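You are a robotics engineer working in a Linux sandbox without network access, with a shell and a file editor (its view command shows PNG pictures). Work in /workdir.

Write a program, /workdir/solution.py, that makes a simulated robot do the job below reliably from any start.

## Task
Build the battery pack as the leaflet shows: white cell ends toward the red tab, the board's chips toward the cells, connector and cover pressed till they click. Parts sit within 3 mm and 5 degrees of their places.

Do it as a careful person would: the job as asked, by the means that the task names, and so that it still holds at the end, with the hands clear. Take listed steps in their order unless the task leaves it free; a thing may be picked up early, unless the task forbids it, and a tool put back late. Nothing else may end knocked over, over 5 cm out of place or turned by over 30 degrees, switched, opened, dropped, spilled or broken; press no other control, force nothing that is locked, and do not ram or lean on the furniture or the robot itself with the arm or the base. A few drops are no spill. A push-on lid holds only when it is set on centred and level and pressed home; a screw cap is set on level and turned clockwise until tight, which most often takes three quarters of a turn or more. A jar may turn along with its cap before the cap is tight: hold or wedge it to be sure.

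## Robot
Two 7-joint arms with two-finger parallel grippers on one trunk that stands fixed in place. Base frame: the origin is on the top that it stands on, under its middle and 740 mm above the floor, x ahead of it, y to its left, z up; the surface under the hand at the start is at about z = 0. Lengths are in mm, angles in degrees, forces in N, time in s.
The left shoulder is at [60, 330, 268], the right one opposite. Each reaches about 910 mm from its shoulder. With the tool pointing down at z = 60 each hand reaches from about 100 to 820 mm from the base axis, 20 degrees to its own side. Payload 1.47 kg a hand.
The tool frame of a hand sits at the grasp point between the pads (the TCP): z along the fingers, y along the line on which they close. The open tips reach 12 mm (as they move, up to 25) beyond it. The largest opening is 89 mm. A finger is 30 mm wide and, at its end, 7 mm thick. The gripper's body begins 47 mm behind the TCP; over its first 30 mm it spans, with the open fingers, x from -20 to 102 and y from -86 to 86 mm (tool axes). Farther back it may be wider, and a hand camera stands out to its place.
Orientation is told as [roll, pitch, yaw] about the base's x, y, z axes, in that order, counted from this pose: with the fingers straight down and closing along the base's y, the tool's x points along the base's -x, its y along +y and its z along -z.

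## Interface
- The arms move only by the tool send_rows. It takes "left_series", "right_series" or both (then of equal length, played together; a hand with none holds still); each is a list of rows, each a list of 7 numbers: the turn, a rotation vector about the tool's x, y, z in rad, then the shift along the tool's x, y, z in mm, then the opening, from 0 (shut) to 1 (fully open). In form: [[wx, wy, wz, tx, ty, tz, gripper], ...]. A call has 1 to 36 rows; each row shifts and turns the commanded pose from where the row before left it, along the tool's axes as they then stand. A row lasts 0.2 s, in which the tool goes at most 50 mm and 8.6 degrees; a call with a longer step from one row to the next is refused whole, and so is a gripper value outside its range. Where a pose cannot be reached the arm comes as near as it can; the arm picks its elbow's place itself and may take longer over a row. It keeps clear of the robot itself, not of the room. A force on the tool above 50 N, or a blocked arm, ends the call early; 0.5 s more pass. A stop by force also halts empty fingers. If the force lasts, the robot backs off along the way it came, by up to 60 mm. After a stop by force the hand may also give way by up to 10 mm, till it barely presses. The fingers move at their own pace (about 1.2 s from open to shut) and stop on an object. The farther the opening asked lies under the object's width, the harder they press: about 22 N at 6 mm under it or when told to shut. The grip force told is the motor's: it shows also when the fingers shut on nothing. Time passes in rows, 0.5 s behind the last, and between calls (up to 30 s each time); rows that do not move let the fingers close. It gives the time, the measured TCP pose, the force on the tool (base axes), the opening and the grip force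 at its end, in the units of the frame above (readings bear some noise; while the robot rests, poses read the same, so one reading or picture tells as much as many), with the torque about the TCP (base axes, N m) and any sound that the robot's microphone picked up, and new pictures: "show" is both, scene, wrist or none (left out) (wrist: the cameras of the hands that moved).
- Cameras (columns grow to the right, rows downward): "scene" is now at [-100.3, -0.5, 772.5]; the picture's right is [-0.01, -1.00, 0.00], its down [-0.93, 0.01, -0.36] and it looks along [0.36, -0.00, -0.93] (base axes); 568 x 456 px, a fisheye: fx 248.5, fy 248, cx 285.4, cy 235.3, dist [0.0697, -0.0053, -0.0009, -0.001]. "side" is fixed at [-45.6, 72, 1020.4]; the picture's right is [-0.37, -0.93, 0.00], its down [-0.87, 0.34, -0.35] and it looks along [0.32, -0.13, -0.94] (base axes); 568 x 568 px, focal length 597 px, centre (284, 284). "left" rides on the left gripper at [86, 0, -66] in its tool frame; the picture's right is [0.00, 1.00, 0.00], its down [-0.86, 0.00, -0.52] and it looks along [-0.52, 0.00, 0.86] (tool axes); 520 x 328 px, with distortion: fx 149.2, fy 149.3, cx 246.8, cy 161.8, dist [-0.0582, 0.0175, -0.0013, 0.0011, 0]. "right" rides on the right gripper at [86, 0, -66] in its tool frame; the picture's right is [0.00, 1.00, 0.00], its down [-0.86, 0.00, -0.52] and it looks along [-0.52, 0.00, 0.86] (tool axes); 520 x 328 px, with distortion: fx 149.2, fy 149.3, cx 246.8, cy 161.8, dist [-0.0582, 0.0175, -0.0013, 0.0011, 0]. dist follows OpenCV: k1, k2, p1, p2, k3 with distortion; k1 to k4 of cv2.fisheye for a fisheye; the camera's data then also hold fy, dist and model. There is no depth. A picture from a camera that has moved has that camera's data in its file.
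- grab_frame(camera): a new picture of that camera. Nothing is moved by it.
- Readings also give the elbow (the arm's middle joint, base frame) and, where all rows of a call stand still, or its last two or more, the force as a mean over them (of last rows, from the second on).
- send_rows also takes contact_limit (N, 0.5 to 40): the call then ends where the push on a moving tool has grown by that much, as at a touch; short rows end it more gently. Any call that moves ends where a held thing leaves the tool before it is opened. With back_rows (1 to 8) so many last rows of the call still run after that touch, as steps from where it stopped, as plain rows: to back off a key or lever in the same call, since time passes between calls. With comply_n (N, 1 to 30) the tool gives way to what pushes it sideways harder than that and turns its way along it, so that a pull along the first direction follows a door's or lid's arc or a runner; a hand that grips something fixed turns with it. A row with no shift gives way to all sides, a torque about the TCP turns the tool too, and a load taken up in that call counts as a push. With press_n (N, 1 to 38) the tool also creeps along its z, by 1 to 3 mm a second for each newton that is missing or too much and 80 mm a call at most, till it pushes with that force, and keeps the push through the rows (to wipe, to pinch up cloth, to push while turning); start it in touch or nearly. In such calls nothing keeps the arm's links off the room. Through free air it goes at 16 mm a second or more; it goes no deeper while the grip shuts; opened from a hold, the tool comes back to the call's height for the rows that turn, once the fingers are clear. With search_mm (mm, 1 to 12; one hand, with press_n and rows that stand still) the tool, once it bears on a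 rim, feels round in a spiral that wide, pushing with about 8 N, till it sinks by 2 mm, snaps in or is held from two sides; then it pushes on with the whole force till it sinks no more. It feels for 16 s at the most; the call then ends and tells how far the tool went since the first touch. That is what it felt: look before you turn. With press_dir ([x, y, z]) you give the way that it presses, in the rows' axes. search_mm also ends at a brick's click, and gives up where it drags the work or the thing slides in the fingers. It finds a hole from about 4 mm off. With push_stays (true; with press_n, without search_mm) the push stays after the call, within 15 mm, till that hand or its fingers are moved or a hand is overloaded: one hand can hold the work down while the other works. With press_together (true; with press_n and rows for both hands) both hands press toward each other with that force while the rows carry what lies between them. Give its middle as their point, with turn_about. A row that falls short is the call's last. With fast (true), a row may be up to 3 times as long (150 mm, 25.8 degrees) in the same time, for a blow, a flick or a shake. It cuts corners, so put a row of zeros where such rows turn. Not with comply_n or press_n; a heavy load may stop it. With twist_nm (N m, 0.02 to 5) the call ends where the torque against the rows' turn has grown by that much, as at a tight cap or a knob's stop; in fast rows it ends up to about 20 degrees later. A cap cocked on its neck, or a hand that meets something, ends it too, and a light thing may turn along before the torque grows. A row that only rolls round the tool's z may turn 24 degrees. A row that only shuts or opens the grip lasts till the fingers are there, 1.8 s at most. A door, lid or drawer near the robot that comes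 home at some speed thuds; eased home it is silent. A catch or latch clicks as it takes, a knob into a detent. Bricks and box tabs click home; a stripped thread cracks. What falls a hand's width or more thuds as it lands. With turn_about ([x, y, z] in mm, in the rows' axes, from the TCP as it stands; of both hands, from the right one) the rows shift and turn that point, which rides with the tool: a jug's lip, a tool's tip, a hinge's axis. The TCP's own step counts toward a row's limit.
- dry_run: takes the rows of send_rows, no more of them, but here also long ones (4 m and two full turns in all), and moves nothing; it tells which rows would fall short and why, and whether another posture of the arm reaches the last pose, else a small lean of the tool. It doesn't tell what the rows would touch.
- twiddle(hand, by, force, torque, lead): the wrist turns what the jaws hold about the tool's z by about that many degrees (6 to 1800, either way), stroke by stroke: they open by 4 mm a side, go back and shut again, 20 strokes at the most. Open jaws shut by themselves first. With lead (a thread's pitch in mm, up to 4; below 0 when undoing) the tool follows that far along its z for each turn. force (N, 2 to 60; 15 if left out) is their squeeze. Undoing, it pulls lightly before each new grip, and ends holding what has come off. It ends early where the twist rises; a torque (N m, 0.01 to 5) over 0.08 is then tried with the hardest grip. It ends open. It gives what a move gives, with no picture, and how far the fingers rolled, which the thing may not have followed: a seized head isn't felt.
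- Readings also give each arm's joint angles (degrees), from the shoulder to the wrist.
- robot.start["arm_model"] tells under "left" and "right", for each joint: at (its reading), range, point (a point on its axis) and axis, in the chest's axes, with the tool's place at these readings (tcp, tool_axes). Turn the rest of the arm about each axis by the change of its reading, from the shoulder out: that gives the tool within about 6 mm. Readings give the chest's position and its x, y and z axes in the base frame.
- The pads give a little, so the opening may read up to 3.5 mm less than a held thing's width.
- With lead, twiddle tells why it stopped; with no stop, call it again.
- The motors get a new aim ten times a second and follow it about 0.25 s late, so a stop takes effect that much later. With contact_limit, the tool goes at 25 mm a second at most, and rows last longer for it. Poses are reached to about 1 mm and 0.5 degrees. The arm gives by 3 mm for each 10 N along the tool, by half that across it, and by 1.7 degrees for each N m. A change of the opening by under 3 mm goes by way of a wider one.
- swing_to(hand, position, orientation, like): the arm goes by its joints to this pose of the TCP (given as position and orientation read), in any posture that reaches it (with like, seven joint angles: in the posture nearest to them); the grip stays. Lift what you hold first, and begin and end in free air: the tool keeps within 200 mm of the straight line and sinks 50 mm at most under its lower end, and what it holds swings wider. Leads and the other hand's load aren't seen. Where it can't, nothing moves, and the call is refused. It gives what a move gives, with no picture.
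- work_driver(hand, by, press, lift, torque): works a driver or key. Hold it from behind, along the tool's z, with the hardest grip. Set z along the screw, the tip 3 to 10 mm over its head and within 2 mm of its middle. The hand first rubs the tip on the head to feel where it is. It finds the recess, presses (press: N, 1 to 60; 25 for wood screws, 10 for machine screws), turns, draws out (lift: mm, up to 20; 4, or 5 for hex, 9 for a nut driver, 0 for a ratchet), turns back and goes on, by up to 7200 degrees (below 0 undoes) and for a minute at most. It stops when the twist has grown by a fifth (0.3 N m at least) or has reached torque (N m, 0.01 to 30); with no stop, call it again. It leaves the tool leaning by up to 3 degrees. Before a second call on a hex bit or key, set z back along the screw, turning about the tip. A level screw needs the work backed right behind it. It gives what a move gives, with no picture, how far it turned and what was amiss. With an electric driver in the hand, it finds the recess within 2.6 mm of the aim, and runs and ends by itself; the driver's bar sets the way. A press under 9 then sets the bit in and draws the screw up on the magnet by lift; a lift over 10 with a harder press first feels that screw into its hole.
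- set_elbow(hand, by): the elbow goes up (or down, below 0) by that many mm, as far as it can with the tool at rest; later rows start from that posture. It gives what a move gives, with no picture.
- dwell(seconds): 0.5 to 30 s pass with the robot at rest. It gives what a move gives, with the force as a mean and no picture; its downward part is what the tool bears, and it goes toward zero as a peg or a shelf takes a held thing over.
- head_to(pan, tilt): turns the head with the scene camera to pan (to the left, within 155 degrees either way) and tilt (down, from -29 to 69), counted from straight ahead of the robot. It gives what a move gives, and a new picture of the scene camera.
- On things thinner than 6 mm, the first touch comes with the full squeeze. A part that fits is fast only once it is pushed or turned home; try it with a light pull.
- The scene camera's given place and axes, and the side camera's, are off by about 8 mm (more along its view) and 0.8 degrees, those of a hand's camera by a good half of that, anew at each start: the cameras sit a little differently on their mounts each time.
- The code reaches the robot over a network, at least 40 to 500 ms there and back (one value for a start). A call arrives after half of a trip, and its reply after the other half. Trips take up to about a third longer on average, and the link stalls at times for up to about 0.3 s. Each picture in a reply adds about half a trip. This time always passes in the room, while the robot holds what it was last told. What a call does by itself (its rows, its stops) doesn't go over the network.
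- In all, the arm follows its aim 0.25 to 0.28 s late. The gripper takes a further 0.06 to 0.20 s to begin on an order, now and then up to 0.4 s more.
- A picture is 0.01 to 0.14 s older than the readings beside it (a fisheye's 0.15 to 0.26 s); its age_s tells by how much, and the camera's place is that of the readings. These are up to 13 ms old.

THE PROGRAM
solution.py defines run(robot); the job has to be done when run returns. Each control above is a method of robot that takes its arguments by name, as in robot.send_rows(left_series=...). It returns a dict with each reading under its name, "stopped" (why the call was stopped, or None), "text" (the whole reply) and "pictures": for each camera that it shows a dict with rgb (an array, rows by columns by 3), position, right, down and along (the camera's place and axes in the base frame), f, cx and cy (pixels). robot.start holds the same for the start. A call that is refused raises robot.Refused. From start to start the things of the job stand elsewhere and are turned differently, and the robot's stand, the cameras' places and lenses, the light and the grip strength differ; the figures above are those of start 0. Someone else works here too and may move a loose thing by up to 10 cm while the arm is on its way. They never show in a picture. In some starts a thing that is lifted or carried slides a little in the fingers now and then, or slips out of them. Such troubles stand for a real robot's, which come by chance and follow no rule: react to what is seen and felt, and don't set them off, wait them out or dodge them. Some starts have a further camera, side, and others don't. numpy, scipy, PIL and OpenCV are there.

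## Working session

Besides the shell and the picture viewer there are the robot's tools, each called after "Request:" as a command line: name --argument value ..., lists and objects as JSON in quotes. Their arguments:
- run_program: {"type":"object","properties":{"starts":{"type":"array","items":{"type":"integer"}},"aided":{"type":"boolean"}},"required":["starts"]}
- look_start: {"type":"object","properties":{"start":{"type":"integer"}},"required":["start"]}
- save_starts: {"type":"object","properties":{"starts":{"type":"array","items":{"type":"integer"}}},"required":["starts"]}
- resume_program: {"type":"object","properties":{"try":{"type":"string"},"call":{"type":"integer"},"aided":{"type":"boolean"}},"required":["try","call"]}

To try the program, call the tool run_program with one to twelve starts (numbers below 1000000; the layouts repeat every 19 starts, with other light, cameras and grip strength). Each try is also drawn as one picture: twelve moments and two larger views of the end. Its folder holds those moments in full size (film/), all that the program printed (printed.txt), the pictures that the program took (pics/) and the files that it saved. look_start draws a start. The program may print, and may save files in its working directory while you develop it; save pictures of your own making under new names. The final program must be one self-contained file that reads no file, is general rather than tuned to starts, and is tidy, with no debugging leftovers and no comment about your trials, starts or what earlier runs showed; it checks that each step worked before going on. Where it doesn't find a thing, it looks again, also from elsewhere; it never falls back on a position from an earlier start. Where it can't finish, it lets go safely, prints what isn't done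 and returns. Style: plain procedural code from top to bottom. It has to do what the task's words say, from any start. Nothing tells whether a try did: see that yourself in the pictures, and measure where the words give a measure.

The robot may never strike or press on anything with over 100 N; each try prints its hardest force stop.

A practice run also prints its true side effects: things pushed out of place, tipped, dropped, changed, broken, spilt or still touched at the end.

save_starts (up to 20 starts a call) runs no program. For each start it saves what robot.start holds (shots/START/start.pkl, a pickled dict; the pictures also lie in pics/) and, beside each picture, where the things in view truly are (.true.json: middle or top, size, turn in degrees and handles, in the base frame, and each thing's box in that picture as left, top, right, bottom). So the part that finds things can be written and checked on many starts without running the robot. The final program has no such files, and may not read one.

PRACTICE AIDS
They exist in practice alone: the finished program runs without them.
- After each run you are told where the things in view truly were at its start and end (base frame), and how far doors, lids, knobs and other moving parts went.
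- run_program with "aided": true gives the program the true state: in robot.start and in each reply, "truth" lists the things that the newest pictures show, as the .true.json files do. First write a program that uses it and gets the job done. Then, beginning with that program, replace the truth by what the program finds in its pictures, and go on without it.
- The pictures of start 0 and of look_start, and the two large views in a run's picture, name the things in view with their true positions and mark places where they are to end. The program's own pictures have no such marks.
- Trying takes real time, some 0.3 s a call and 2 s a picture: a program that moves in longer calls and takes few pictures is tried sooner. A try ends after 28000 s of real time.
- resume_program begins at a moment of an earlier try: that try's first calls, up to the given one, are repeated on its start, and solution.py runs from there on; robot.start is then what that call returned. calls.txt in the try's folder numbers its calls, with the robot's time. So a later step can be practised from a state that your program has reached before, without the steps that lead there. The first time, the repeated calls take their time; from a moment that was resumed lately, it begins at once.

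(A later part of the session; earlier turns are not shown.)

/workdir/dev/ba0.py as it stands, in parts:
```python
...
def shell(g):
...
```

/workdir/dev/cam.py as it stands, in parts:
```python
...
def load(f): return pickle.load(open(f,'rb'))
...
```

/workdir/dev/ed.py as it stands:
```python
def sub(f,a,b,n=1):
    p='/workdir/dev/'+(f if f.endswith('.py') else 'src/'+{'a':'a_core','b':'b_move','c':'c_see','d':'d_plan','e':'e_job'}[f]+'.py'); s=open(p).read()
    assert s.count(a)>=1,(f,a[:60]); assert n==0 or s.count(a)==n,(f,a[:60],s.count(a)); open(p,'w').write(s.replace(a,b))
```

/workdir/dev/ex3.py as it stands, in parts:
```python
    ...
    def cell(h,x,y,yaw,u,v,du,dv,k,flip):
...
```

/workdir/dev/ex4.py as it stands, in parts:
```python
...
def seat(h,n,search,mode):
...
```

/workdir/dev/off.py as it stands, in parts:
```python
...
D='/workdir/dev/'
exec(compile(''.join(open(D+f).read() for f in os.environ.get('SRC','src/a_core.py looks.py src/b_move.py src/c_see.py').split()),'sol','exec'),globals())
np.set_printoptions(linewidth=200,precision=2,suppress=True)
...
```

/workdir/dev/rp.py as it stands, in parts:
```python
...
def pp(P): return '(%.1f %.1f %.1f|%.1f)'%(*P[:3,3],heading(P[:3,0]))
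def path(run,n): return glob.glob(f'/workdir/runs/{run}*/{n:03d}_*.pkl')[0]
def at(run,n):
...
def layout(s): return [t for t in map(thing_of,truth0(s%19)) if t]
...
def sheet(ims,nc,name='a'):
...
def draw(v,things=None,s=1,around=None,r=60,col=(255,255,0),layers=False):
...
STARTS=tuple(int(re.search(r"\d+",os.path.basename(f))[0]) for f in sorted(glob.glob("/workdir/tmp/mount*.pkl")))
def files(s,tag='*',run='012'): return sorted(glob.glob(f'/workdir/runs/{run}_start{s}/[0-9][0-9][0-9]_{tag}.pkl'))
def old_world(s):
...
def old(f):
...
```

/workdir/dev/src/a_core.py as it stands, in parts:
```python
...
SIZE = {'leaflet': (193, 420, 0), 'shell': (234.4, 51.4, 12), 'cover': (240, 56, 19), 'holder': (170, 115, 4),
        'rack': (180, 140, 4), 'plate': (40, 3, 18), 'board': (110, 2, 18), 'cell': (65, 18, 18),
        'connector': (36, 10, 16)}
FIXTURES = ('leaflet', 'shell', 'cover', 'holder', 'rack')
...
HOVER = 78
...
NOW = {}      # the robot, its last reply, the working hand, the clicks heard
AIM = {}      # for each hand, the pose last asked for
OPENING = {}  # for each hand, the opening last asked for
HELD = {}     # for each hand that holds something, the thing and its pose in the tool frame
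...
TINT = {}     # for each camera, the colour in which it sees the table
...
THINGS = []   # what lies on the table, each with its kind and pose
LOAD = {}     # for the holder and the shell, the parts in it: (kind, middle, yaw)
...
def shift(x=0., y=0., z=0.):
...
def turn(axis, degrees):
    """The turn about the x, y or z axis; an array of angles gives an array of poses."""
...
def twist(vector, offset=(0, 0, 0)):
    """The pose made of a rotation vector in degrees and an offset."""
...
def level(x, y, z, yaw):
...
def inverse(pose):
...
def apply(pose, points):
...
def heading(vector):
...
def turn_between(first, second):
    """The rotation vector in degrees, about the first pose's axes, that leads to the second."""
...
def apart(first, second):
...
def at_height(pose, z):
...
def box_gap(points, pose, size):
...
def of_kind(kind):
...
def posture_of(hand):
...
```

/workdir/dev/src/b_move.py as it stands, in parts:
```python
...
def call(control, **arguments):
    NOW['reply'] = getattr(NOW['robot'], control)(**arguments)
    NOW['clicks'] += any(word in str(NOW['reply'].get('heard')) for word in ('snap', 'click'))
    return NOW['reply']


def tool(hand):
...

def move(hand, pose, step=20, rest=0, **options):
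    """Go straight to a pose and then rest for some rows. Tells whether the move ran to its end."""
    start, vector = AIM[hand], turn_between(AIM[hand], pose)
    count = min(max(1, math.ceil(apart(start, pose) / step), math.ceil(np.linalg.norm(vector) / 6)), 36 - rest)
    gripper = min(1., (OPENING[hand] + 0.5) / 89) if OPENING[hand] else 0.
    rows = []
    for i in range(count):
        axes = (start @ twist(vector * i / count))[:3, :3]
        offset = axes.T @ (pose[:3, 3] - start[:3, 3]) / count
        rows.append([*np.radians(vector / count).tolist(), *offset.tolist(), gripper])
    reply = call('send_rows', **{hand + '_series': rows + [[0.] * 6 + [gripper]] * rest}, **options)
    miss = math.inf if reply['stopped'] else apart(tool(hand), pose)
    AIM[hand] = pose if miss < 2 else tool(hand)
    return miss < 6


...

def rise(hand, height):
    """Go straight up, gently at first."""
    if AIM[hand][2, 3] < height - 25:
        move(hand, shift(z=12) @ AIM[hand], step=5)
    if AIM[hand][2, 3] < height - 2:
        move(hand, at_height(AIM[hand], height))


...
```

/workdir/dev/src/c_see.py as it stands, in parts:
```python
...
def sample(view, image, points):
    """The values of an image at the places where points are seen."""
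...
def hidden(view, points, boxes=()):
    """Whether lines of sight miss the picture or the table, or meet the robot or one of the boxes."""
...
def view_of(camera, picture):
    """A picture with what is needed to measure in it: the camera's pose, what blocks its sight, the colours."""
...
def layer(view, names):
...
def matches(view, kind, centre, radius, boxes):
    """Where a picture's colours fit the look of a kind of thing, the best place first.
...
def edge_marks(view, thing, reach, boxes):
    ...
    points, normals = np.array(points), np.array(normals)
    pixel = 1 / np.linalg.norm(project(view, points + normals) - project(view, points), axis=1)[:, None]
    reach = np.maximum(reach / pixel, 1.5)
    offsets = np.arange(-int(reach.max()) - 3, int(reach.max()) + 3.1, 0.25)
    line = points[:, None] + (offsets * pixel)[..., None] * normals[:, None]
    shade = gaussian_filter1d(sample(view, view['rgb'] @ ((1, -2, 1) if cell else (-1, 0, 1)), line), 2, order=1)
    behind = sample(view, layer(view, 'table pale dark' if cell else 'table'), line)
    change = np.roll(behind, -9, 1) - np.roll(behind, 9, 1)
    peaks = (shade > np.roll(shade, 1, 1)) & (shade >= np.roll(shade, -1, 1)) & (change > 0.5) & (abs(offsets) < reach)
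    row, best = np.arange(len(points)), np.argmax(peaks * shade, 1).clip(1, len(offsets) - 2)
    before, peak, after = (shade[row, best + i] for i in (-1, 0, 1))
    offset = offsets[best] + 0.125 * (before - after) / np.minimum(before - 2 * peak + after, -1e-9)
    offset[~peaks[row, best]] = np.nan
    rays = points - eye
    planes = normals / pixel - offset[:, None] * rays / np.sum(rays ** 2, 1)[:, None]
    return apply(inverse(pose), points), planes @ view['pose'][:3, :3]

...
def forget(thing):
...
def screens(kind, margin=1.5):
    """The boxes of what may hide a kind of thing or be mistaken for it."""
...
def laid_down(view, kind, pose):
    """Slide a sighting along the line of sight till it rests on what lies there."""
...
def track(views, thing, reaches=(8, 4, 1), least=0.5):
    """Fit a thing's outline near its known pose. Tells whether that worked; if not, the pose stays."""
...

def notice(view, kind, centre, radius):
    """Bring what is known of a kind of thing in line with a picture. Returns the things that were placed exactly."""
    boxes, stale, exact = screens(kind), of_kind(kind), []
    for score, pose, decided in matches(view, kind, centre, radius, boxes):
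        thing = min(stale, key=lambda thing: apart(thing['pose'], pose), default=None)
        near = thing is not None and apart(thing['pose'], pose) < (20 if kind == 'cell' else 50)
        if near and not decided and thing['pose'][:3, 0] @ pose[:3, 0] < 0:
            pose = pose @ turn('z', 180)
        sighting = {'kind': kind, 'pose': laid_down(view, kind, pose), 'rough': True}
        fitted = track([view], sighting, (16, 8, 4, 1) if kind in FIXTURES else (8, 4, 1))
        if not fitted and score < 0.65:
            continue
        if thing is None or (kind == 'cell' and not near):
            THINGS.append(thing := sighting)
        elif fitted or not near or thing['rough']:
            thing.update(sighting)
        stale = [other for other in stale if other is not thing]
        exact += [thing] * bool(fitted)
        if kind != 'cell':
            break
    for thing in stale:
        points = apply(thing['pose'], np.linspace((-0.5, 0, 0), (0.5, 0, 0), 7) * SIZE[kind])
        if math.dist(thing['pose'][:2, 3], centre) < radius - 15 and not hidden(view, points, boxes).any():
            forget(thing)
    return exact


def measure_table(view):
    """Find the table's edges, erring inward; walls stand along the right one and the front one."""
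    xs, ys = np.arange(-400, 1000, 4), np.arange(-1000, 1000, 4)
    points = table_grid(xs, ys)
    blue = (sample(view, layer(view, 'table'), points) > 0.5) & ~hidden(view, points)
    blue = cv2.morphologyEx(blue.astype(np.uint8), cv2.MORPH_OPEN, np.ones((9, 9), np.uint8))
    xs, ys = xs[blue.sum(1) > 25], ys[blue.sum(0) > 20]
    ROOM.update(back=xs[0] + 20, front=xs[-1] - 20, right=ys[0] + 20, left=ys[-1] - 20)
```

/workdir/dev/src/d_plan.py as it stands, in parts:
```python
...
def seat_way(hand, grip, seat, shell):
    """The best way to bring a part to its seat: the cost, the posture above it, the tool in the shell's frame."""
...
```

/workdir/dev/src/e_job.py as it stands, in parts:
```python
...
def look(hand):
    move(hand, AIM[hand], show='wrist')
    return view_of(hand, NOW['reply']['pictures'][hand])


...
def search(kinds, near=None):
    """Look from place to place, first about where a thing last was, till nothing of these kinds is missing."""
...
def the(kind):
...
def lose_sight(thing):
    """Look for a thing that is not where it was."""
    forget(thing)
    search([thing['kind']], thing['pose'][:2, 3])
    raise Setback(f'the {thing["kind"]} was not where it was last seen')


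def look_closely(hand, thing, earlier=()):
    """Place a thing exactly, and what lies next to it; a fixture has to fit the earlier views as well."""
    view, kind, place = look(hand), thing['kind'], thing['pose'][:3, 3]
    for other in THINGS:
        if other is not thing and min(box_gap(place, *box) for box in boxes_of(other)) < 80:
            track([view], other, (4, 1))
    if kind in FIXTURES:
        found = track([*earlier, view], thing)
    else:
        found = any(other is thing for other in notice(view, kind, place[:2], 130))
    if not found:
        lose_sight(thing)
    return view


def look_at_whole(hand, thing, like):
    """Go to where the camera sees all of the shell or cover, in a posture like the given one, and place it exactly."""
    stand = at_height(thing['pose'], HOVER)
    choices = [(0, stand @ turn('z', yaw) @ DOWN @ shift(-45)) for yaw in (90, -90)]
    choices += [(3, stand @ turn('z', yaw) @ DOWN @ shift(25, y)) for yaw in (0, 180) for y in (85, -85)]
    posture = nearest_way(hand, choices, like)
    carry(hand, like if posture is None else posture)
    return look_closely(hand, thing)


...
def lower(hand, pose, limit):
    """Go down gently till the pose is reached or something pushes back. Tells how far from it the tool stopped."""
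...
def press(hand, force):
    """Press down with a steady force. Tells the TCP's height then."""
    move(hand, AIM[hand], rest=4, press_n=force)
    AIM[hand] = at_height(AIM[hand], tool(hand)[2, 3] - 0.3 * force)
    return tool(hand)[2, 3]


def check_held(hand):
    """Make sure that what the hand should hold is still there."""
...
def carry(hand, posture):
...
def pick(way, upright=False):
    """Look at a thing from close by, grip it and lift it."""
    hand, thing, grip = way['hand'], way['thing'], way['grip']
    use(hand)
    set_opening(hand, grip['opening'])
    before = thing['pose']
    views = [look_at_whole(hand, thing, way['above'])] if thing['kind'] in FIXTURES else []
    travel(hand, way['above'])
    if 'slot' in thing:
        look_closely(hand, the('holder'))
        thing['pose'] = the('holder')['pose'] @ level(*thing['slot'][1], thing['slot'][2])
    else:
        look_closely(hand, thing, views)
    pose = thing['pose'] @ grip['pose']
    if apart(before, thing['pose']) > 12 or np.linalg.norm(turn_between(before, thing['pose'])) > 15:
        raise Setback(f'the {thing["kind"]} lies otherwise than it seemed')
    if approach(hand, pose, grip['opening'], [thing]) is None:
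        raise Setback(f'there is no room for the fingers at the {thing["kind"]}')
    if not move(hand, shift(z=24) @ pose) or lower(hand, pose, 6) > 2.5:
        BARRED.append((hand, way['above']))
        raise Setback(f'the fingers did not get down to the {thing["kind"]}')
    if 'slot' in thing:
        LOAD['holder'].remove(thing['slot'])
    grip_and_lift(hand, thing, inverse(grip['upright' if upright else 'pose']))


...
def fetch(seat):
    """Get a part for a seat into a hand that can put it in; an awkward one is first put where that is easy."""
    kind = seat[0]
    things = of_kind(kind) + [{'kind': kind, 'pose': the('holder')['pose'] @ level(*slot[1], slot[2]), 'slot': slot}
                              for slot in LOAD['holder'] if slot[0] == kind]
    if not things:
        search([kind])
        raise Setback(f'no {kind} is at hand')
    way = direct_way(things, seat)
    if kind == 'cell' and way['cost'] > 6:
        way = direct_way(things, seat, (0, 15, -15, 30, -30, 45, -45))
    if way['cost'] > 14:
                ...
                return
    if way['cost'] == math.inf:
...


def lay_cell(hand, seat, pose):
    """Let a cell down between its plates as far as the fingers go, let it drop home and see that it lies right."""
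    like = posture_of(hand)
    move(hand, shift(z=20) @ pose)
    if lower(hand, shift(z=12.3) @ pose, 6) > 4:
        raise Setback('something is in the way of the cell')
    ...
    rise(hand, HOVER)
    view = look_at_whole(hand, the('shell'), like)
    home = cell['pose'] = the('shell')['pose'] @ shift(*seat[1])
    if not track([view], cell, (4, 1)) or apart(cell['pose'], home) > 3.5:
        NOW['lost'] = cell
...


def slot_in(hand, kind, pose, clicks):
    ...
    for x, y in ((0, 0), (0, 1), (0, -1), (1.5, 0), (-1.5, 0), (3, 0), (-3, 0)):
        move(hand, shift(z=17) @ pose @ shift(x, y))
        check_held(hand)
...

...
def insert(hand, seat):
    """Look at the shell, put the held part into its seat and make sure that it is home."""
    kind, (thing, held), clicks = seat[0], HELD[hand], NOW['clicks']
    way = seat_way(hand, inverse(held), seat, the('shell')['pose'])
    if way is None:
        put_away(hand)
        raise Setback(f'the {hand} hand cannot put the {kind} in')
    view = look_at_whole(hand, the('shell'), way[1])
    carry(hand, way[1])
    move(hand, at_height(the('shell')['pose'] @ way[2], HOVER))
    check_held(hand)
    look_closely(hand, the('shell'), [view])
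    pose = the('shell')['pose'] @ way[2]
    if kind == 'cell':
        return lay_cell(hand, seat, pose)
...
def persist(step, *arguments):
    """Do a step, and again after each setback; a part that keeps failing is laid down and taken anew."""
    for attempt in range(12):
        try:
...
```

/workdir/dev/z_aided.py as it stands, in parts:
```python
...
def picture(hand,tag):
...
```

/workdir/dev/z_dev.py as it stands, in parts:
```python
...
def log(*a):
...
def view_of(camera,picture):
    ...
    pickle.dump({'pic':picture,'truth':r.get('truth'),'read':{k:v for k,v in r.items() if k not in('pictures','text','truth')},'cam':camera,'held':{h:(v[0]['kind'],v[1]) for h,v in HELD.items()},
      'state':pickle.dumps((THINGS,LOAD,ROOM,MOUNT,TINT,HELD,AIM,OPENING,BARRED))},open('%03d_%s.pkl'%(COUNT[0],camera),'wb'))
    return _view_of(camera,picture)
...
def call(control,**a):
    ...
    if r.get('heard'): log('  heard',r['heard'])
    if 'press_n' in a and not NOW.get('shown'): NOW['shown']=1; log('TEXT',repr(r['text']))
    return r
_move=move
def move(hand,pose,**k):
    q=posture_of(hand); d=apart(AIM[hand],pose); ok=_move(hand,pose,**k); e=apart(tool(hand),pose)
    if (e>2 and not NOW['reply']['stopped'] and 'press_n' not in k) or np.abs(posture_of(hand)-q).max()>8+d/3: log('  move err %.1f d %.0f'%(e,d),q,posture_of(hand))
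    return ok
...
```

View /workdir/tmp/a.png

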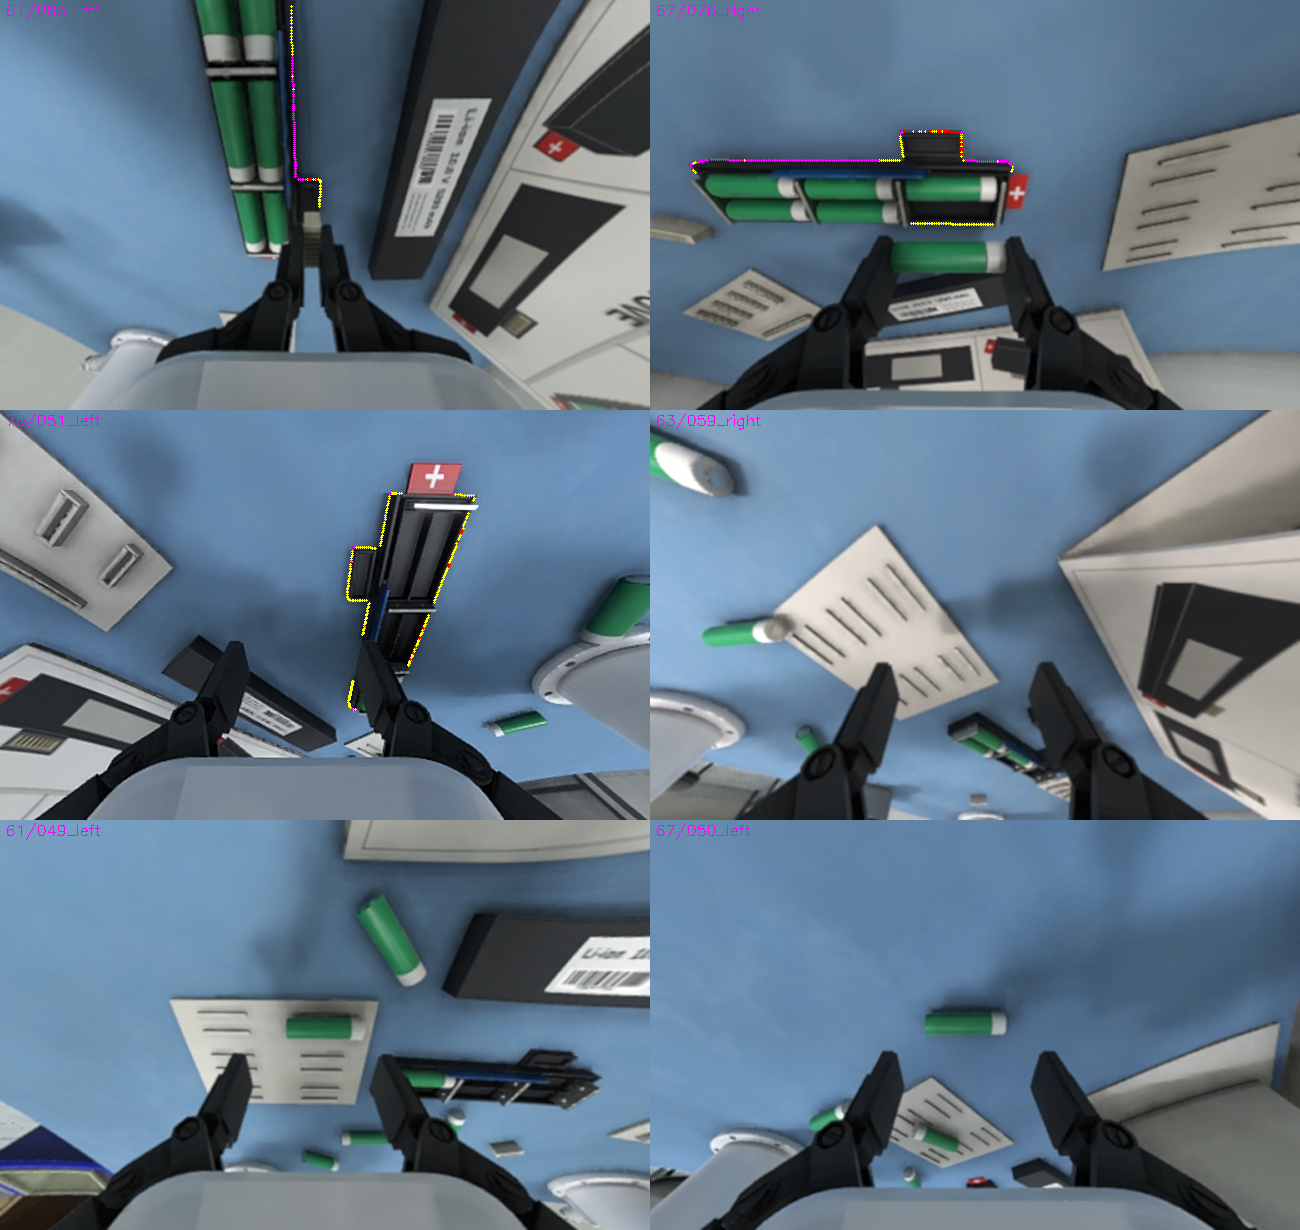

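```bash
cd /workdir/dev; export OMP_NUM_THREADS=1; python3 - <<'E'
from rp import *
ims=[]
for r,n in (('016_start61',83),('016_start67',76),('016_start61',49)):
    v=at(r,n); c=(the('shell')['pose']@shift(20,20,0))[:3,3] if n!=49 else (418,207,13)
    ims+=[draw(v,[],4,c,50),draw(v,[],4,c,50,layers=True)]
    if n==76:
        P=the('shell')['pose']
        print(TINT)
        for x in (-90,10,100):
            pts=apply(P,[(x,y,-6) for y in np.arange(34,8,-2.)]); print(np.array([sample(v,v['rgb'][...,c],pts) for c in range(3)]).astype(int))
sheet(ims[0::2]+ims[1::2],3)
E
```

```text
{'scene': array([0.4, 0. , 4.9], dtype=float32), 'right': array([0.4, 0. , 4.8], dtype=float32), 'left': array([0.5, 0. , 4.9], dtype=float32)}
[[ 66  63  59  54  46  26  27  29  22  15  23  28  31]
 [ 87  83  76  71  58  32  30  31  24  19  39  69  95]
 [109 102  94  87  71  38  33  32  25  19  31  47  60]]
[[ 73  72  66  63  55  26  26  21  15  12  14  27  15]
 [ 93  91  86  81  68  33  29  26  29  35  43  57  49]
 [117 114 107 101  84  40  33  33  49  64  76  87  51]]
[[ 81  80  72  66  54  28  34  54  20  22  45 111 163]
 [105 103  93  86  68  33  36  53  19  22  45 111 163]
 [131 128 117 107  84  40  40  56  21  24  46 108 158]]
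```

View /workdir/tmp/a.png

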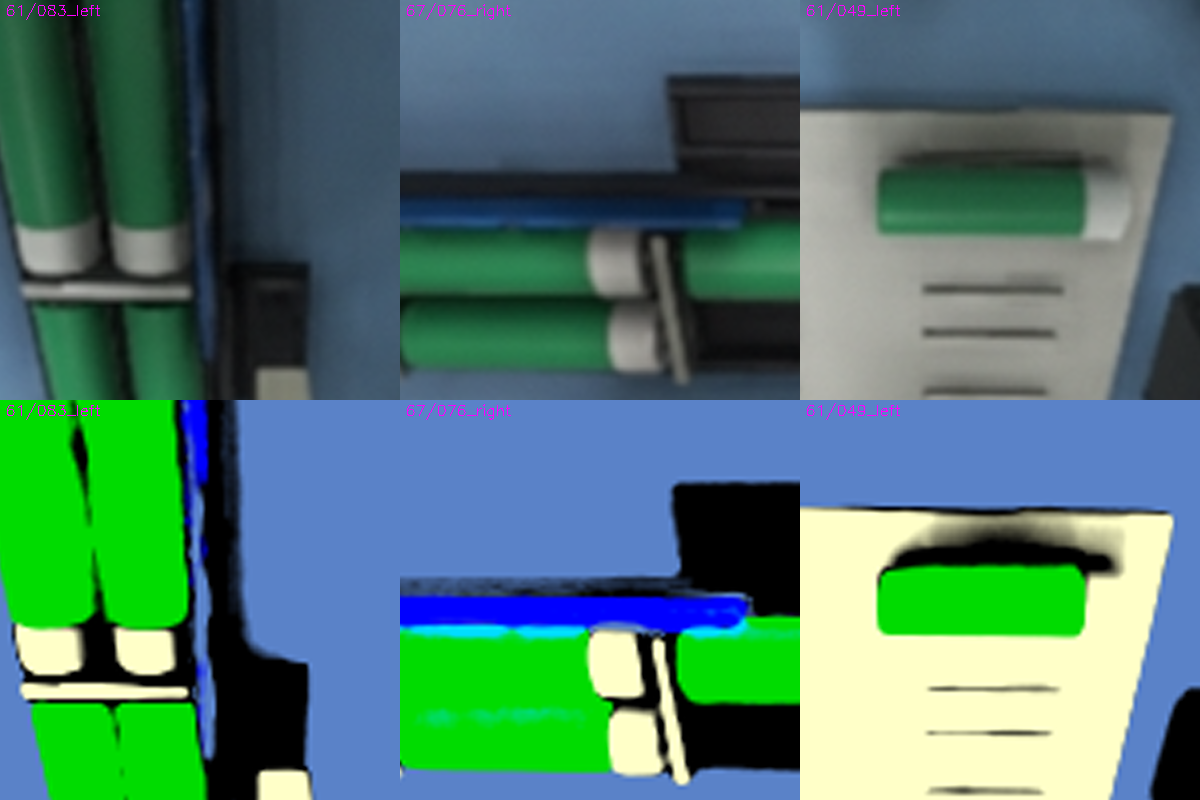

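```bash
cd /workdir/dev; export OMP_NUM_THREADS=1; cat > t5.py <<'E'
from rp import *
R=[]
def feat(v,P):
    _,y,z=apply(inverse(P),v['pose'][:3,3]); a=math.atan2(z,y)+np.linspace(-.6,.6,5)
    pts=apply(P,np.array([(x,9*math.cos(b),9*math.sin(b)) for x in (24,26.5,29) for b in a]))
    if hidden(v,pts,screens('cell')).any(): return
    l=np.log(v['rgb']+8); return [sample(v,i,pts).mean() for i in (layer(v,'pale'),l[...,2]-l[...,0],l.mean(-1))]
for s in STARTS:
    old_world(s)
    for f in files(s,'view')+files(s,'cell'):
        v=old(f)
        for t in v['truth']:
            if t['kind']=='cell' and apart(t['pose'],v['pose'])<400 and not any(u['kind']=='shell' and apart(u['pose'],t['pose'])<100 for u in v['truth']):
                a,b=feat(v,t['pose']),feat(v,t['pose']@shift(-12)@turn('z',180))
                if a and b: R.append([s,int(os.path.basename(f)[:3]),apart(t['pose'],v['pose']),t['pose'][2,3],*a,*b])
R=np.array(R); pickle.dump(R,open('../tmp/caps.pkl','wb')); np.set_printoptions(precision=2)
print(len(R)); B=R[R[:,4]-R[:,7]<0.5]; print(len(B)); print(B[B[:,2]<260][:45])
E
python3 t5.py
```

```text
209
24
[[ 24.    50.   151.96  12.     1.     0.11   5.1    0.97   0.08   4.91]
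 [ 26.    53.   235.3    9.     0.76   0.12   4.94   0.61   0.13   4.96]
 [ 29.    47.   152.38  14.     1.     0.03   4.97   0.82  -0.     4.66]
 [ 30.    46.   155.2   13.     1.    -0.03   5.07   0.78  -0.05   4.68]
 [ 31.    44.   255.39  13.     1.    -0.09   4.98   1.    -0.13   5.06]
 [ 31.    50.   170.85  13.     1.    -0.12   4.9    0.93  -0.15   4.67]
 [ 31.    51.   163.95  13.     1.    -0.11   5.14   0.83  -0.15   4.59]
 [ 32.    40.   232.     9.     1.     0.01   5.32   0.98  -0.01   4.93]
 [ 32.    43.   204.83  13.     1.    -0.07   5.3    0.82  -0.01   4.87]
 [ 32.    46.   154.    13.     1.    -0.01   5.34   1.    -0.04   5.14]
 [ 32.    49.   153.98  13.     1.    -0.01   5.24   1.    -0.04   5.03]
 [ 32.    52.   165.34  13.     1.    -0.01   5.21   0.86  -0.05   4.57]
 [ 33.    44.   172.01  13.     1.    -0.15   5.16   1.    -0.17   5.1 ]]
```

```bash
cd /workdir/dev; python3 - <<'E'
import pickle,numpy as np
R=pickle.load(open('../tmp/caps.pkl','rb'))
for k in (0,1,2,3,4,6):
    sc=lambda F:F[:,0]*np.exp(F[:,2])*(np.exp(F[:,1]/2)*(k+1)-k*np.exp(-F[:,1]/2))
    a,b=sc(R[:,4:7]),sc(R[:,7:10]); w=a<=b; print(k,w.sum(),np.round(R[w,2]),np.sort((a-b)/(a+b))[:6].round(2))
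E
```

```text
0 1 [255.] [-0.03  0.03  0.1   0.11  0.11  0.11]
1 1 [255.] [-0.    0.05  0.1   0.12  0.13  0.13]
2 0 [] [0.03 0.07 0.09 0.14 0.14 0.15]
3 0 [] [0.07 0.09 0.11 0.14 0.16 0.16]
4 0 [] [0.09 0.13 0.14 0.14 0.17 0.17]
6 0 [] [-4.91  0.03  0.08  0.1   0.18  0.19]
```

```bash
cd /workdir/dev; grep -B4 -A8 -m1 "did not get down" ../runs/016_start67/log.txt | cut -c1-140 | sed 's/  */ /g'; python3 lg.py 016 "press_home" 8 60 | awk '{printf "%s %s %s %s | ", $1,$4,$5,$6}'; echo; grep -h -A9 "lower z .* of 30.0" ../runs/016_start60/log.txt | tail -32 | grep -v fit | cut -c1-100| sed 's/  */ /g'; tail -22 ../runs/016_start63/log.txt | grep -v fit | cut -c1-100| sed 's/  */ /g'
```

```text
 132.6 fit #29 holder (364.9 -343.0 2.0|-73.1) d (-0.6 0.0 0.0|0.0) [100] 141
 133.7 move err 2.1 d 18 [66.9 50.9 0.3 66.3 -0.3 62.9 84.1] [67. 52.4 0.3 66.4 -0.3 61.1 84.2]
 136.2 move err 2.6 d 25 [67. 52.4 0.3 66.4 -0.3 61.1 84.2] [66.8 53.8 0.3 68.4 -0.3 57.8 84.1]
 136.2 lower z 34.5 of 36.0 False
 136.2 SETBACK the fingers did not get down to the plate #29
 138.5 pick plate left cost 1.0 grip 0.0 (323.5 -292.8 13.0|16.9) [ 67.1 50.8 0. 66.4 -0. 62.8 -96. ]
 143.9 fit #30 holder (365.1 -342.9 2.0|-73.2) d (0.0 0.3 0.0|-0.1) [100] 110
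 147.2 lower z 35.3 of 36.0 False
 155.6 fit #31 shell (226.0 -95.8 6.0|74.2) d (0.1 0.1 0.0|0.1) [98] 67
 158.8 fit #32 shell (225.9 -95.8 6.0|74.2) d (-0.0 0.1 0.0|-0.0) [98 90] 112
 162.3 lower z 38.6 of 29.0 True
 164.0 TEXT "t: 164.0\nleft_position: [197.0, -203.7, 36.5]\nleft_orientation: [0.0, 0.0, 164.2]\nleft_wrist_force: [-0.4, 1.5, 5.4]\nleft_m
 164.0 press 6 N -> z 36.5 F [-0.4, 1.5, 5.4]
59(L2) plate -0.4 True | 59(L2) plate -0.2 True | 59(L2) plate -0.1 True | 59(L2) board -0.3 True | 59(L2) connector 0.0 True | 59(L2) cover -0.1 True | 60(L3) plate -0.2 True | 60(L3) plate -0.4 True | 60(L3) plate -0.5 True | 60(L3) board -0.6 True | 60(L3) connector 0.0 True | 60(L3) cover -0.3 True | 61(L4) plate -0.3 True | 61(L4) plate -0.2 True | 61(L4) board -0.5 True | 61(L4) connector -0.1 True | 61(L4) cover -0.2 True | 63(L6) plate -0.5 True | 63(L6) plate -0.2 True | 63(L6) plate -0.4 True | 63(L6) board -0.3 True | 63(L6) connector 0.0 True | 63(L6) cover -0.2 True | 67(L10) plate -0.3 True | 67(L10) plate -0.4 True | 67(L10) plate -0.5 True | 67(L10) board -0.5 True | 67(L10) connector 0.1 True | 67(L10) cover -0.3 True | 70(L13) plate -0.2 True | 70(L13) plate -0.4 True | 70(L13) plate -0.1 True | 70(L13) plate -0.3 True | 70(L13) board -0.5 True | 
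 562.2 lower z 40.8 of 30.0 True
 563.8 press 6 N -> z 40.6 F [-1.0, -0.6, 4.9]
 564.7 move err 2.3 d 14 [ 37.9 13.7 1.8 135.2 -1. 30.8 -45.5] [ 37.5 12.1 1.9 135.1 -0.
 566.7 lower z 40.7 of 30.0 True
 568.3 press 6 N -> z 40.0 F [-2.5, -1.4, 5.3]
 571.4 lower z 39.7 of 30.0 True
 573.1 heard snap
 573.1 press 6 N -> z 36.2 F [1.4, -2.1, 4.2]
 574.9 heard pop
 574.9 move err 2.3 d 0 [ 37. 14.3 2.5 135.2 -0.7 30.6 -46.4] [ 36.9 14.2 2.5 135.2 -0.7
 575.9 move err 3.5 d 20 [ 36.9 14.2 2.5 135.2 -0.7 30.8 -46.4] [ 36.9 11.8 2.8 134.9 -0.
 579.0 heard snap
 579.0 lower z 43.5 of 38.4 True
 580.6 press 6 N -> z 43.4 F [-2.8, -0.4, 6.5]
 581.9 press_home connector 0.0 True
 614.1 heard snap
 614.1 lower z 43.5 of 38.4 True
 615.9 press 6 N -> z 43.4 F [-2.3, 3.1, 6.8]
 617.2 press_home connector 0.0 True
 618.3 fill DONE 12 connector
 618.3 pick cover left cost 0.0 grip 0.0 (440.5 -51.5 9.5|91.0) [ 45.1 24. -0. 111.4 0. 44.6
 633.3 lower z 29.3 of 28.0 False
 650.8 heard snap
 650.8 lower z 34.9 of 28.0 True
 652.5 press 18 N -> z 34.8 F [-5.9, 5.9, 19.0]
 654.5 move err 5.4 d 0 [ 51.8 15.2 -0.9 134.3 0.3 30.5 -36.6] [ 51.7 15.1 -0.8 134.3 0.2
 655.6 move err 8.3 d 28 [ 51.7 15.1 -0.8 134.3 0.2 30.5 -36.5] [ 51.6 12.4 -0.7 134. 0.
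 659.4 lower z 49.3 of 44.4 True
 661.1 press 6 N -> z 49.2 F [-0.7, 1.9, 4.2]
 662.7 press_home cover -0.2 True
 663.6 fill DONE 13 cover
```

```bash
cd /workdir/dev; export OMP_NUM_THREADS=1; python3 - <<'E'
from rp import *
np.set_printoptions(precision=2)
for s in (59,60,63,67):
    E=[]
    for f in sorted(glob.glob(f'/workdir/runs/016_start{s}/[0-9]*.pkl'))[22:]:
        d=load(f); h=d['cam']; NOW['reply']=d['read']; st=pickle.loads(d['state']); A=st[6][h]; T=tool(h)
        if T[2,3]<100: E.append([*(T[:3,3]-A[:3,3]),np.linalg.norm(turn_between(A,T))])
    E=np.array(E); print(s,len(E),E.mean(0),E.std(0),np.abs(E).max(0))
E
grep -h "move err" ../runs/016*/log.txt | awk '{print $4"/"$6}' | tr '\n' ' '; grep -h "lower.*False" ../runs/016*/log.txt | awk '{printf "%.1f ", $4-$6}'
```

```text
59 69 [-0.03 -0.    0.    0.2 ] [0.24 0.28 0.29 0.08] [0.6  0.7  0.8  0.39]
60 55 [-0.01 -0.12  0.06  0.19] [0.34 0.41 0.33 0.07] [0.81 1.36 1.   0.32]
63 55 [-0.05 -0.02  0.03  0.18] [0.3  0.32 0.31 0.07] [0.82 1.09 1.   0.37]
67 66 [-0.05  0.03  0.    0.19] [0.35 0.34 0.27 0.07] [1.42 1.   0.8  0.38]
2.5/0 3.2/21 2.5/0 3.7/21 2.0/20 2.4/23 2.4/0 3.4/22 2.0/15 2.2/0 5.8/20 2.9/15 5.5/0 9.7/30 2.3/16 2.5/0 3.4/22 2.4/0 3.4/22 2.4/0 4.3/21 2.4/0 3.4/21 2.3/14 2.3/0 3.5/20 5.4/0 8.0/29 2.0/26 2.5/0 2.2/21 2.2/15 2.1/26 2.5/0 2.9/21 2.7/20 2.5/0 4.0/22 2.4/0 3.2/21 2.2/15 2.5/21 2.0/0 2.2/20 2.1/27 2.0/25 2.8/39 2.1/23 2.0/0 2.5/27 3.1/26 2.3/12 2.0/37 2.2/21 2.0/38 5.4/0 6.8/30 2.5/0 3.7/21 2.3/0 2.9/21 2.4/0 3.1/21 2.0/20 2.5/0 3.7/21 2.2/0 3.9/20 5.4/0 8.3/28 2.1/18 2.6/25 2.4/0 3.5/21 2.1/20 2.3/0 2.1/22 2.1/20 2.4/0 3.4/21 2.4/0 3.2/21 5.4/0 7.2/27 2.4/0 4.4/21 2.2/15 2.4/0 3.9/21 2.4/0 2.5/21 2.1/26 2.2/0 5.0/22 3.2/20 2.2/18 2.4/25 2.0/0 3.2/22 6.4/0 2.2/16 2.1/12 2.2/14 -0.5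 -0.4 0.5 0.1 -0.1 0.5 0.1 -0.4 -0.4 -0.2 0.0 -0.1 -0.5 0.0 0.3 -0.6 -0.3 0.0 -0.3 -0.5 -0.7 -0.4 0.1 0.2 -0.4 0.5 0.2 -0.5 -0.4 0.4 0.1 0.3 0.0 -0.9 -0.3 -0.4 -0.7 0.3 -0.8 0.4 0.6 0.2 0.2 -1.0 0.1 -0.5 -0.6 -0.3 0.4 0.0 -0.1 1.4 0.6 -0.3 -1.2 -0.1 1.1 -0.7 -1.0 -0.6 -0.9 -0.2 -0.8 -0.2 -0.4 -0.7 0.7 0.0 0.2 0.0 0.6 -0.7 -0.8 -0.7 -0.3 0.2 -0.8 1.3 -1.5 -0.7 0.0 0.2 0.4 0.4 -0.2 0.8 -0.3 1.0 0.0 -0.5 0.4 -0.1 0.7 0.0 0.6 0.1 0.3 -0.4 -0.5 1.1 0.6 0.5 -0.2 0.8 -1.7 -0.2 0.0 -0.9 0.2 0.6 -0.3 
```

```bash
cd /workdir/dev; python3 - <<'E'
import glob,re
for f in sorted(glob.glob('/workdir/runs/016*/log.txt')):
    out=[];cur=[];goal=0
    for l in open(f):
        m=re.search(r'lower z ([\d.]+) of ([\d.]+)',l)
        if m: goal=float(m[2])+6
        m=re.search(r'press \d+ N -> z ([\d.]+)',l)
        if m: cur.append('%.1f'%(float(m[1])-goal))
        if 'heard' in l: cur.append(l.split()[-1])
        if 'press_home' in l: out.append(l.split()[2][:2]+':'+','.join(cur)); cur=[]
    print(f[23:25],' '.join(out))
E
```

```text
59 pl:1.3,-1.4 pl:1.4,-1.2 pl:2.0,-1.4 pl:1.3,-1.1 bo:1.2,-1.3 co:3.3,0.4,snap,-1.0 co:snap,-1.5,-1.1
60 pl:1.2,-1.2 pl:1.3,-1.4 pl:1.5,-1.4 pl:1.4,-1.5 bo:1.3,-1.6 co:4.6,4.0,snap,0.2,pop,snap,-1.0 co:snap,-0.7,-1.3
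61 pl:1.3,-1.3 pl:1.4,-1.2 pl:8.5,5.0,1.2,-1.2 pl:1.5,-1.3 bo:3.5,-1.5 co:1.1,snap,-1.1 co:snap,-1.3,-1.2
63 pl:1.3,-1.5 pl:1.5,-1.2 pl:1.4,-1.5 pl:1.3,-1.4 bo:5.3,1.2,-1.3 co:0.5,snap,-1.0 co:snap,0.8,-1.2
67 pl:1.5,-1.3 pl:1.4,-1.4 pl:1.4,-1.4 pl:1.5,-1.5 bo:1.4,-1.5 co:2.4,snap,-0.9 co:snap,1.2,-1.3
70 pl:5.0,6.2,1.4,-1.2 pl:1.4,-1.4 pl:1.4,-1.1 pl:1.4,-1.3 bo:1.3,-1.5
```

```bash
cd /workdir/dev; python3 - <<'E'
from ed import sub
s=open('src/b_move.py').read()
a=s.index('def move('); b=s.index('def rise(')
s=s[:a]+'''def send(hand, steps, **options):
    gripper = min(1., (OPENING[hand] + 0.5) / 89) if OPENING[hand] else 0.
    reply = call('send_rows', **{hand + '_series': [[*map(float, step), gripper] for step in steps]}, **options)
    if reply['stopped']:
        AIM[hand] = tool(hand)
    return reply


def move(hand, pose, step=20, **options):
    """Go straight to a pose. Tells whether the move ran to its end."""
    start, vector = AIM[hand], turn_between(AIM[hand], pose)
    count = min(max(1, math.ceil(apart(start, pose) / step), math.ceil(np.linalg.norm(vector) / 6)), 36)
    offset = (pose[:3, 3] - start[:3, 3]) / count
    steps = [(*np.radians(vector / count), *offset @ (start @ twist(vector * i / count))[:3, :3]) for i in range(count)]
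    whole = not send(hand, steps, **options)['stopped'] and apart(tool(hand), pose) < 6
    AIM[hand] = pose if whole else tool(hand)
    return whole


def line_up(hand, pose):
    """Come down to a pose, making up for how far the arm lags sideways. Tells whether it got there."""
    if not move(hand, shift(z=5) @ pose):
        return False
    AIM[hand] = at_height(shift(*tool(hand)[:3, 3] - AIM[hand][:3, 3]) @ AIM[hand], AIM[hand][2, 3])
    return move(hand, pose)


def set_opening(hand, opening):
    if opening != OPENING[hand]:
        OPENING[hand] = opening
        send(hand, np.zeros((1, 6)))


'''+s[b:]
s=s.replace("""    NOW['clicks'] += any(word in str(NOW['reply'].get('heard')) for word in ('snap', 'click'))
""","""    heard = str(NOW['reply'].get('heard'))
    NOW['clicks'] += heard.count('snap') + heard.count('click') - heard.count('pop')
""")
open('src/b_move.py','w').write(s)
sub('c',"(change > 0.5) & (abs(offsets) < reach)","(change > 0.25) & (abs(offsets) < reach)")
s=open('src/c_see.py').read()
a=s.index('def notice('); b=s.index('def measure_table(')
s=s[:a]+'''def whiteness(view, pose):
    """How white the place of a cell's cap is; NaN if it is hidden."""
    _, y, z = apply(inverse(pose), view['pose'][:3, 3])
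    angles = math.atan2(z, y) + np.linspace(-0.6, 0.6, 5)
    points = apply(pose, [(x, 9 * math.cos(angle), 9 * math.sin(angle)) for x in (24, 26.5, 29) for angle in angles])
    white = sample(view, layer(view, 'pale') * (view['rgb'] @ (-3, 0, 4)), points).mean()
    return math.nan if hidden(view, points).any() else white


def sightings(view, kind, centre, radius):
    """The things of a kind that a picture shows about a place, each with whether it could be placed exactly."""
    found = []
    for score, pose, decided in matches(view, kind, centre, radius, screens(kind)):
        known = min(of_kind(kind), key=lambda thing: apart(thing['pose'], pose), default=None)
        if known and not decided and kind != 'cell' and known['pose'][:3, 0] @ pose[:3, 0] < 0:
            pose = pose @ turn('z', 180)
        thing = {'kind': kind, 'pose': laid_down(view, kind, pose), 'rough': True}
        fitted = track([view], thing, (16, 8, 4, 1) if kind in FIXTURES else (8, 4, 1))
        reverse = thing['pose'] @ level(-12, 0, 0, 180)
        if kind == 'cell' and whiteness(view, reverse) > whiteness(view, thing['pose']):
            thing['pose'] = reverse
        if (fitted or score > 0.65) and not any(overlap(thing, other) for other, _ in found):
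            found.append((thing, fitted))
        if found and kind != 'cell':
            break
    return found


def overlap(thing, other):
    return box_gap(other['pose'][:3, 3], thing['pose'], np.add(SIZE[thing['kind']], (0, 10, 99))) < 0


def notice(view, kind, centre, radius):
    """Bring what is known of a kind of thing in line with a picture. Returns the things that were placed exactly."""
    stale, exact = of_kind(kind), []
    for sighting, fitted in sightings(view, kind, centre, radius):
        same = [thing for thing in stale if kind != 'cell' or overlap(sighting, thing)]
        stale = [thing for thing in stale if not any(thing is other for other in same)]
        for twin in same[1:]:
            forget(twin)
        if not same:
            THINGS.append(sighting)
        elif fitted or same[0]['rough'] or not overlap(sighting, same[0]):
            same[0].update(sighting)
        exact += (same or [sighting])[:1] * fitted
    for thing in stale:
        points = apply(thing['pose'], np.linspace((-0.5, 0, 0), (0.5, 0, 0), 7) * SIZE[kind])
        if math.dist(thing['pose'][:2, 3], centre) < radius - 15 and not hidden(view, points, screens(kind)).any():
            forget(thing)
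    return exact


'''+s[b:]
open('src/c_see.py','w').write(s)
sub('e',"""    move(hand, AIM[hand], show='wrist')
    return view_of(hand, NOW['reply']['pictures'][hand])""","""    return view_of(hand, send(hand, np.zeros((1, 6)), show='wrist')['pictures'][hand])""")
sub('e','''def look_closely(hand, thing, earlier=()):
    """Place a thing exactly, and what lies next to it; a fixture has to fit the earlier views as well."""''','''def look_closely(hand, thing):
    """Place a thing exactly, and what lies next to it. A fixture also has to fit the view that was kept of it."""''')
sub('e',"found = track([*earlier, view], thing)","found = track([*thing.get('views', ()), view], thing)")
sub('e',"""    carry(hand, like if posture is None else posture)
    return look_closely(hand, thing)
""","""    thing['views'] = []
    if posture is not None:
        carry(hand, posture)
        thing['views'] = [look_closely(hand, thing)]
""")
sub('e',"""    move(hand, AIM[hand], rest=4, press_n=force)
    AIM[hand] = at_height(AIM[hand], tool(hand)[2, 3] - 0.3 * force)
""","""    send(hand, np.zeros((5, 6)), press_n=force)
    AIM[hand] = at_height(AIM[hand], tool(hand)[2, 3] - 0.45 * force)
""")
sub('e',"""    views = [look_at_whole(hand, thing, way['above'])] if thing['kind'] in FIXTURES else []
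""","""    if thing['kind'] in FIXTURES:
        look_at_whole(hand, thing, way['above'])
""")
sub('e',"look_closely(hand, thing, views)","look_closely(hand, thing)")
sub('e',"if not move(hand, shift(z=24) @ pose) or lower(hand, pose, 6) > 2.5:","if not line_up(hand, shift(z=21) @ pose) or lower(hand, pose, 6) > 3:")
sub('e',"""    forget(thing)
    HELD[hand] = thing, pose
""","""    forget(thing)
    thing['views'] = []
    HELD[hand] = thing, pose
""")
sub('e',"""    kind = seat[0]
    things = of_kind(kind)""","""    kind = seat[0]
    if kind != 'cover' and not the('shell').get('views'):
        look_at_whole(NOW['hand'], the('shell'), posture_of(NOW['hand']))
    things = of_kind(kind)""")
sub('e',"""    like = posture_of(hand)
    move(hand, shift(z=20) @ pose)
""","""    line_up(hand, shift(z=24) @ pose)
""")
sub('e',"""    view = look_at_whole(hand, the('shell'), like)
    home = cell['pose'] = the('shell')['pose'] @ shift(*seat[1])
    if not track([view], cell, (4, 1))""","""    home = cell['pose'] = the('shell')['pose'] @ shift(*seat[1])
    if not track([look(hand)], cell, (4, 1))""")
sub('e',"move(hand, shift(z=17) @ pose @ shift(x, y))","line_up(hand, shift(z=20 if kind == 'cover' else 14) @ pose @ shift(x, y))")
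sub('e',"""    kind, (thing, held), clicks = seat[0], HELD[hand], NOW['clicks']
    way = seat_way(hand, inverse(held), seat, the('shell')['pose'])
""","""    kind, (thing, held), shell, clicks = seat[0], HELD[hand], the('shell'), NOW['clicks']
    way = seat_way(hand, inverse(held), seat, shell['pose'])
""")
sub('e',"""    view = look_at_whole(hand, the('shell'), way[1])
    carry(hand, way[1])
    move(hand, at_height(the('shell')['pose'] @ way[2], HOVER))
    check_held(hand)
    look_closely(hand, the('shell'), [view])
    pose = the('shell')['pose'] @ way[2]
""","""    if not shell.get('views'):
        look_at_whole(hand, shell, way[1])
    carry(hand, way[1])
    look_closely(hand, shell)
    pose = shell['pose'] @ way[2]
    shell['views'] = []
    move(hand, at_height(pose, HOVER))
    check_held(hand)
""")
sub('e',"for attempt in range(12):","for attempt in range(20):")
sub('z_dev.py',"""pickle.dumps((THINGS,LOAD""","""pickle.dumps(([{k:v for k,v in t.items() if k!='views'} for t in THINGS],LOAD""")
sub('z_dev.py',"""    if 'press_n' in a and not NOW.get('shown'): NOW['shown']=1; log('TEXT',repr(r['text']))\n""","")
sub('z_dev.py',"(e>2 and","(e>3 and")
E
grep -n "rest=" src/*.py; sed -n '/^def insert/,/^def fill/p' src/e_job.py | head -24; cat > t5.py <<'E'
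from rp import *
# replay every hand picture of the batch through notice(); compare the cells with the layout
for s in (59,60,61,63,67):
    W=[t for t in layout(s) if t['kind']=='cell']; out=[]; n=0
    for f in sorted(glob.glob(f'/workdir/runs/016_start{s}/[0-9]*.pkl'))[20:]:
        i=int(os.path.basename(f)[:3]); v=at(f'016_start{s}',i)
        if HELD or tool(v['camera'])[2,3]>100 or apart(tool(v['camera']),the('shell')['pose'])<130: continue
        for t,fitted in sightings(v,'cell',tool(v['camera'])[:2,3],130):
            w=min(W,key=lambda w:apart(w['pose'],t['pose'])); d=inverse(w['pose'])@t['pose']; n+=1
            if np.hypot(*d[:2,3])>2 or abs(heading(d[:3,0]))>3 or not fitted: out.append(f'{i}{pp(d)}{fitted}')
    print(s,n,*out)
E
OMP_NUM_THREADS=1 python3 t5.py
```

```text
def insert(hand, seat):
    """Look at the shell, put the held part into its seat and make sure that it is home."""
    kind, (thing, held), shell, clicks = seat[0], HELD[hand], the('shell'), NOW['clicks']
    way = seat_way(hand, inverse(held), seat, shell['pose'])
    if way is None:
        put_away(hand)
        raise Setback(f'the {hand} hand cannot put the {kind} in')
    if not shell.get('views'):
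        look_at_whole(hand, shell, way[1])
    carry(hand, way[1])
    look_closely(hand, shell)
    pose = shell['pose'] @ way[2]
    shell['views'] = []
    move(hand, at_height(pose, HOVER))
    check_held(hand)
    if kind == 'cell':
        return lay_cell(hand, seat, pose)
    slot_in(hand, kind, pose, clicks)
    released = AIM[hand]
    let_go(hand, GRIP[kind][3])
    excess, home = press_home(hand, seat, clicks)
    if excess < -2.5:
        NOW['lost'] = thing
        raise Setback(f'the {kind} is not in its seat')
59 9
60 12 49(-0.6 3.3 0.0|-2.2)True
61 19 66(-12.0 -0.0 0.0|179.9)True 67(-11.9 1.1 0.0|-179.9)True
63 9 54(-0.1 2.0 -3.0|4.3)True 60(-1.3 5.2 -3.0|9.4)True 61(-2.7 -8.2 -3.0|-1.7)True 66(0.1 -2.3 -3.0|-3.7)True 67(0.0 -2.3 -3.0|-3.5)True
67 13 50(-2.4 2.8 -1.0|0.2)True 73(15.2 14.0 0.0|-128.7)True 87(-67.9 -38.7 0.0|-11.6)True
```

```bash
cd /workdir/dev; export OMP_NUM_THREADS=1; python3 - <<'E'
from rp import *
ims=[]
W=[t for t in layout(61) if t['kind']=='cell' and t['pose'][2,3]>10][0]
for n in (49,50,66,67):
    v=at('016_start61',n); ims.append(draw(v,[W],3,W['pose'][:3,3],50)); P=W['pose']; print(n,whiteness(v,P),whiteness(v,P@level(-12,0,0,180)))
sheet(ims,4)
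E
```

```text
49 146.20471513760387 136.51258009275801
50 155.23138304622793 146.75062711354215
66 204.65304647850917 225.34076246553275
67 285.3526844789886 225.41765478288423
```

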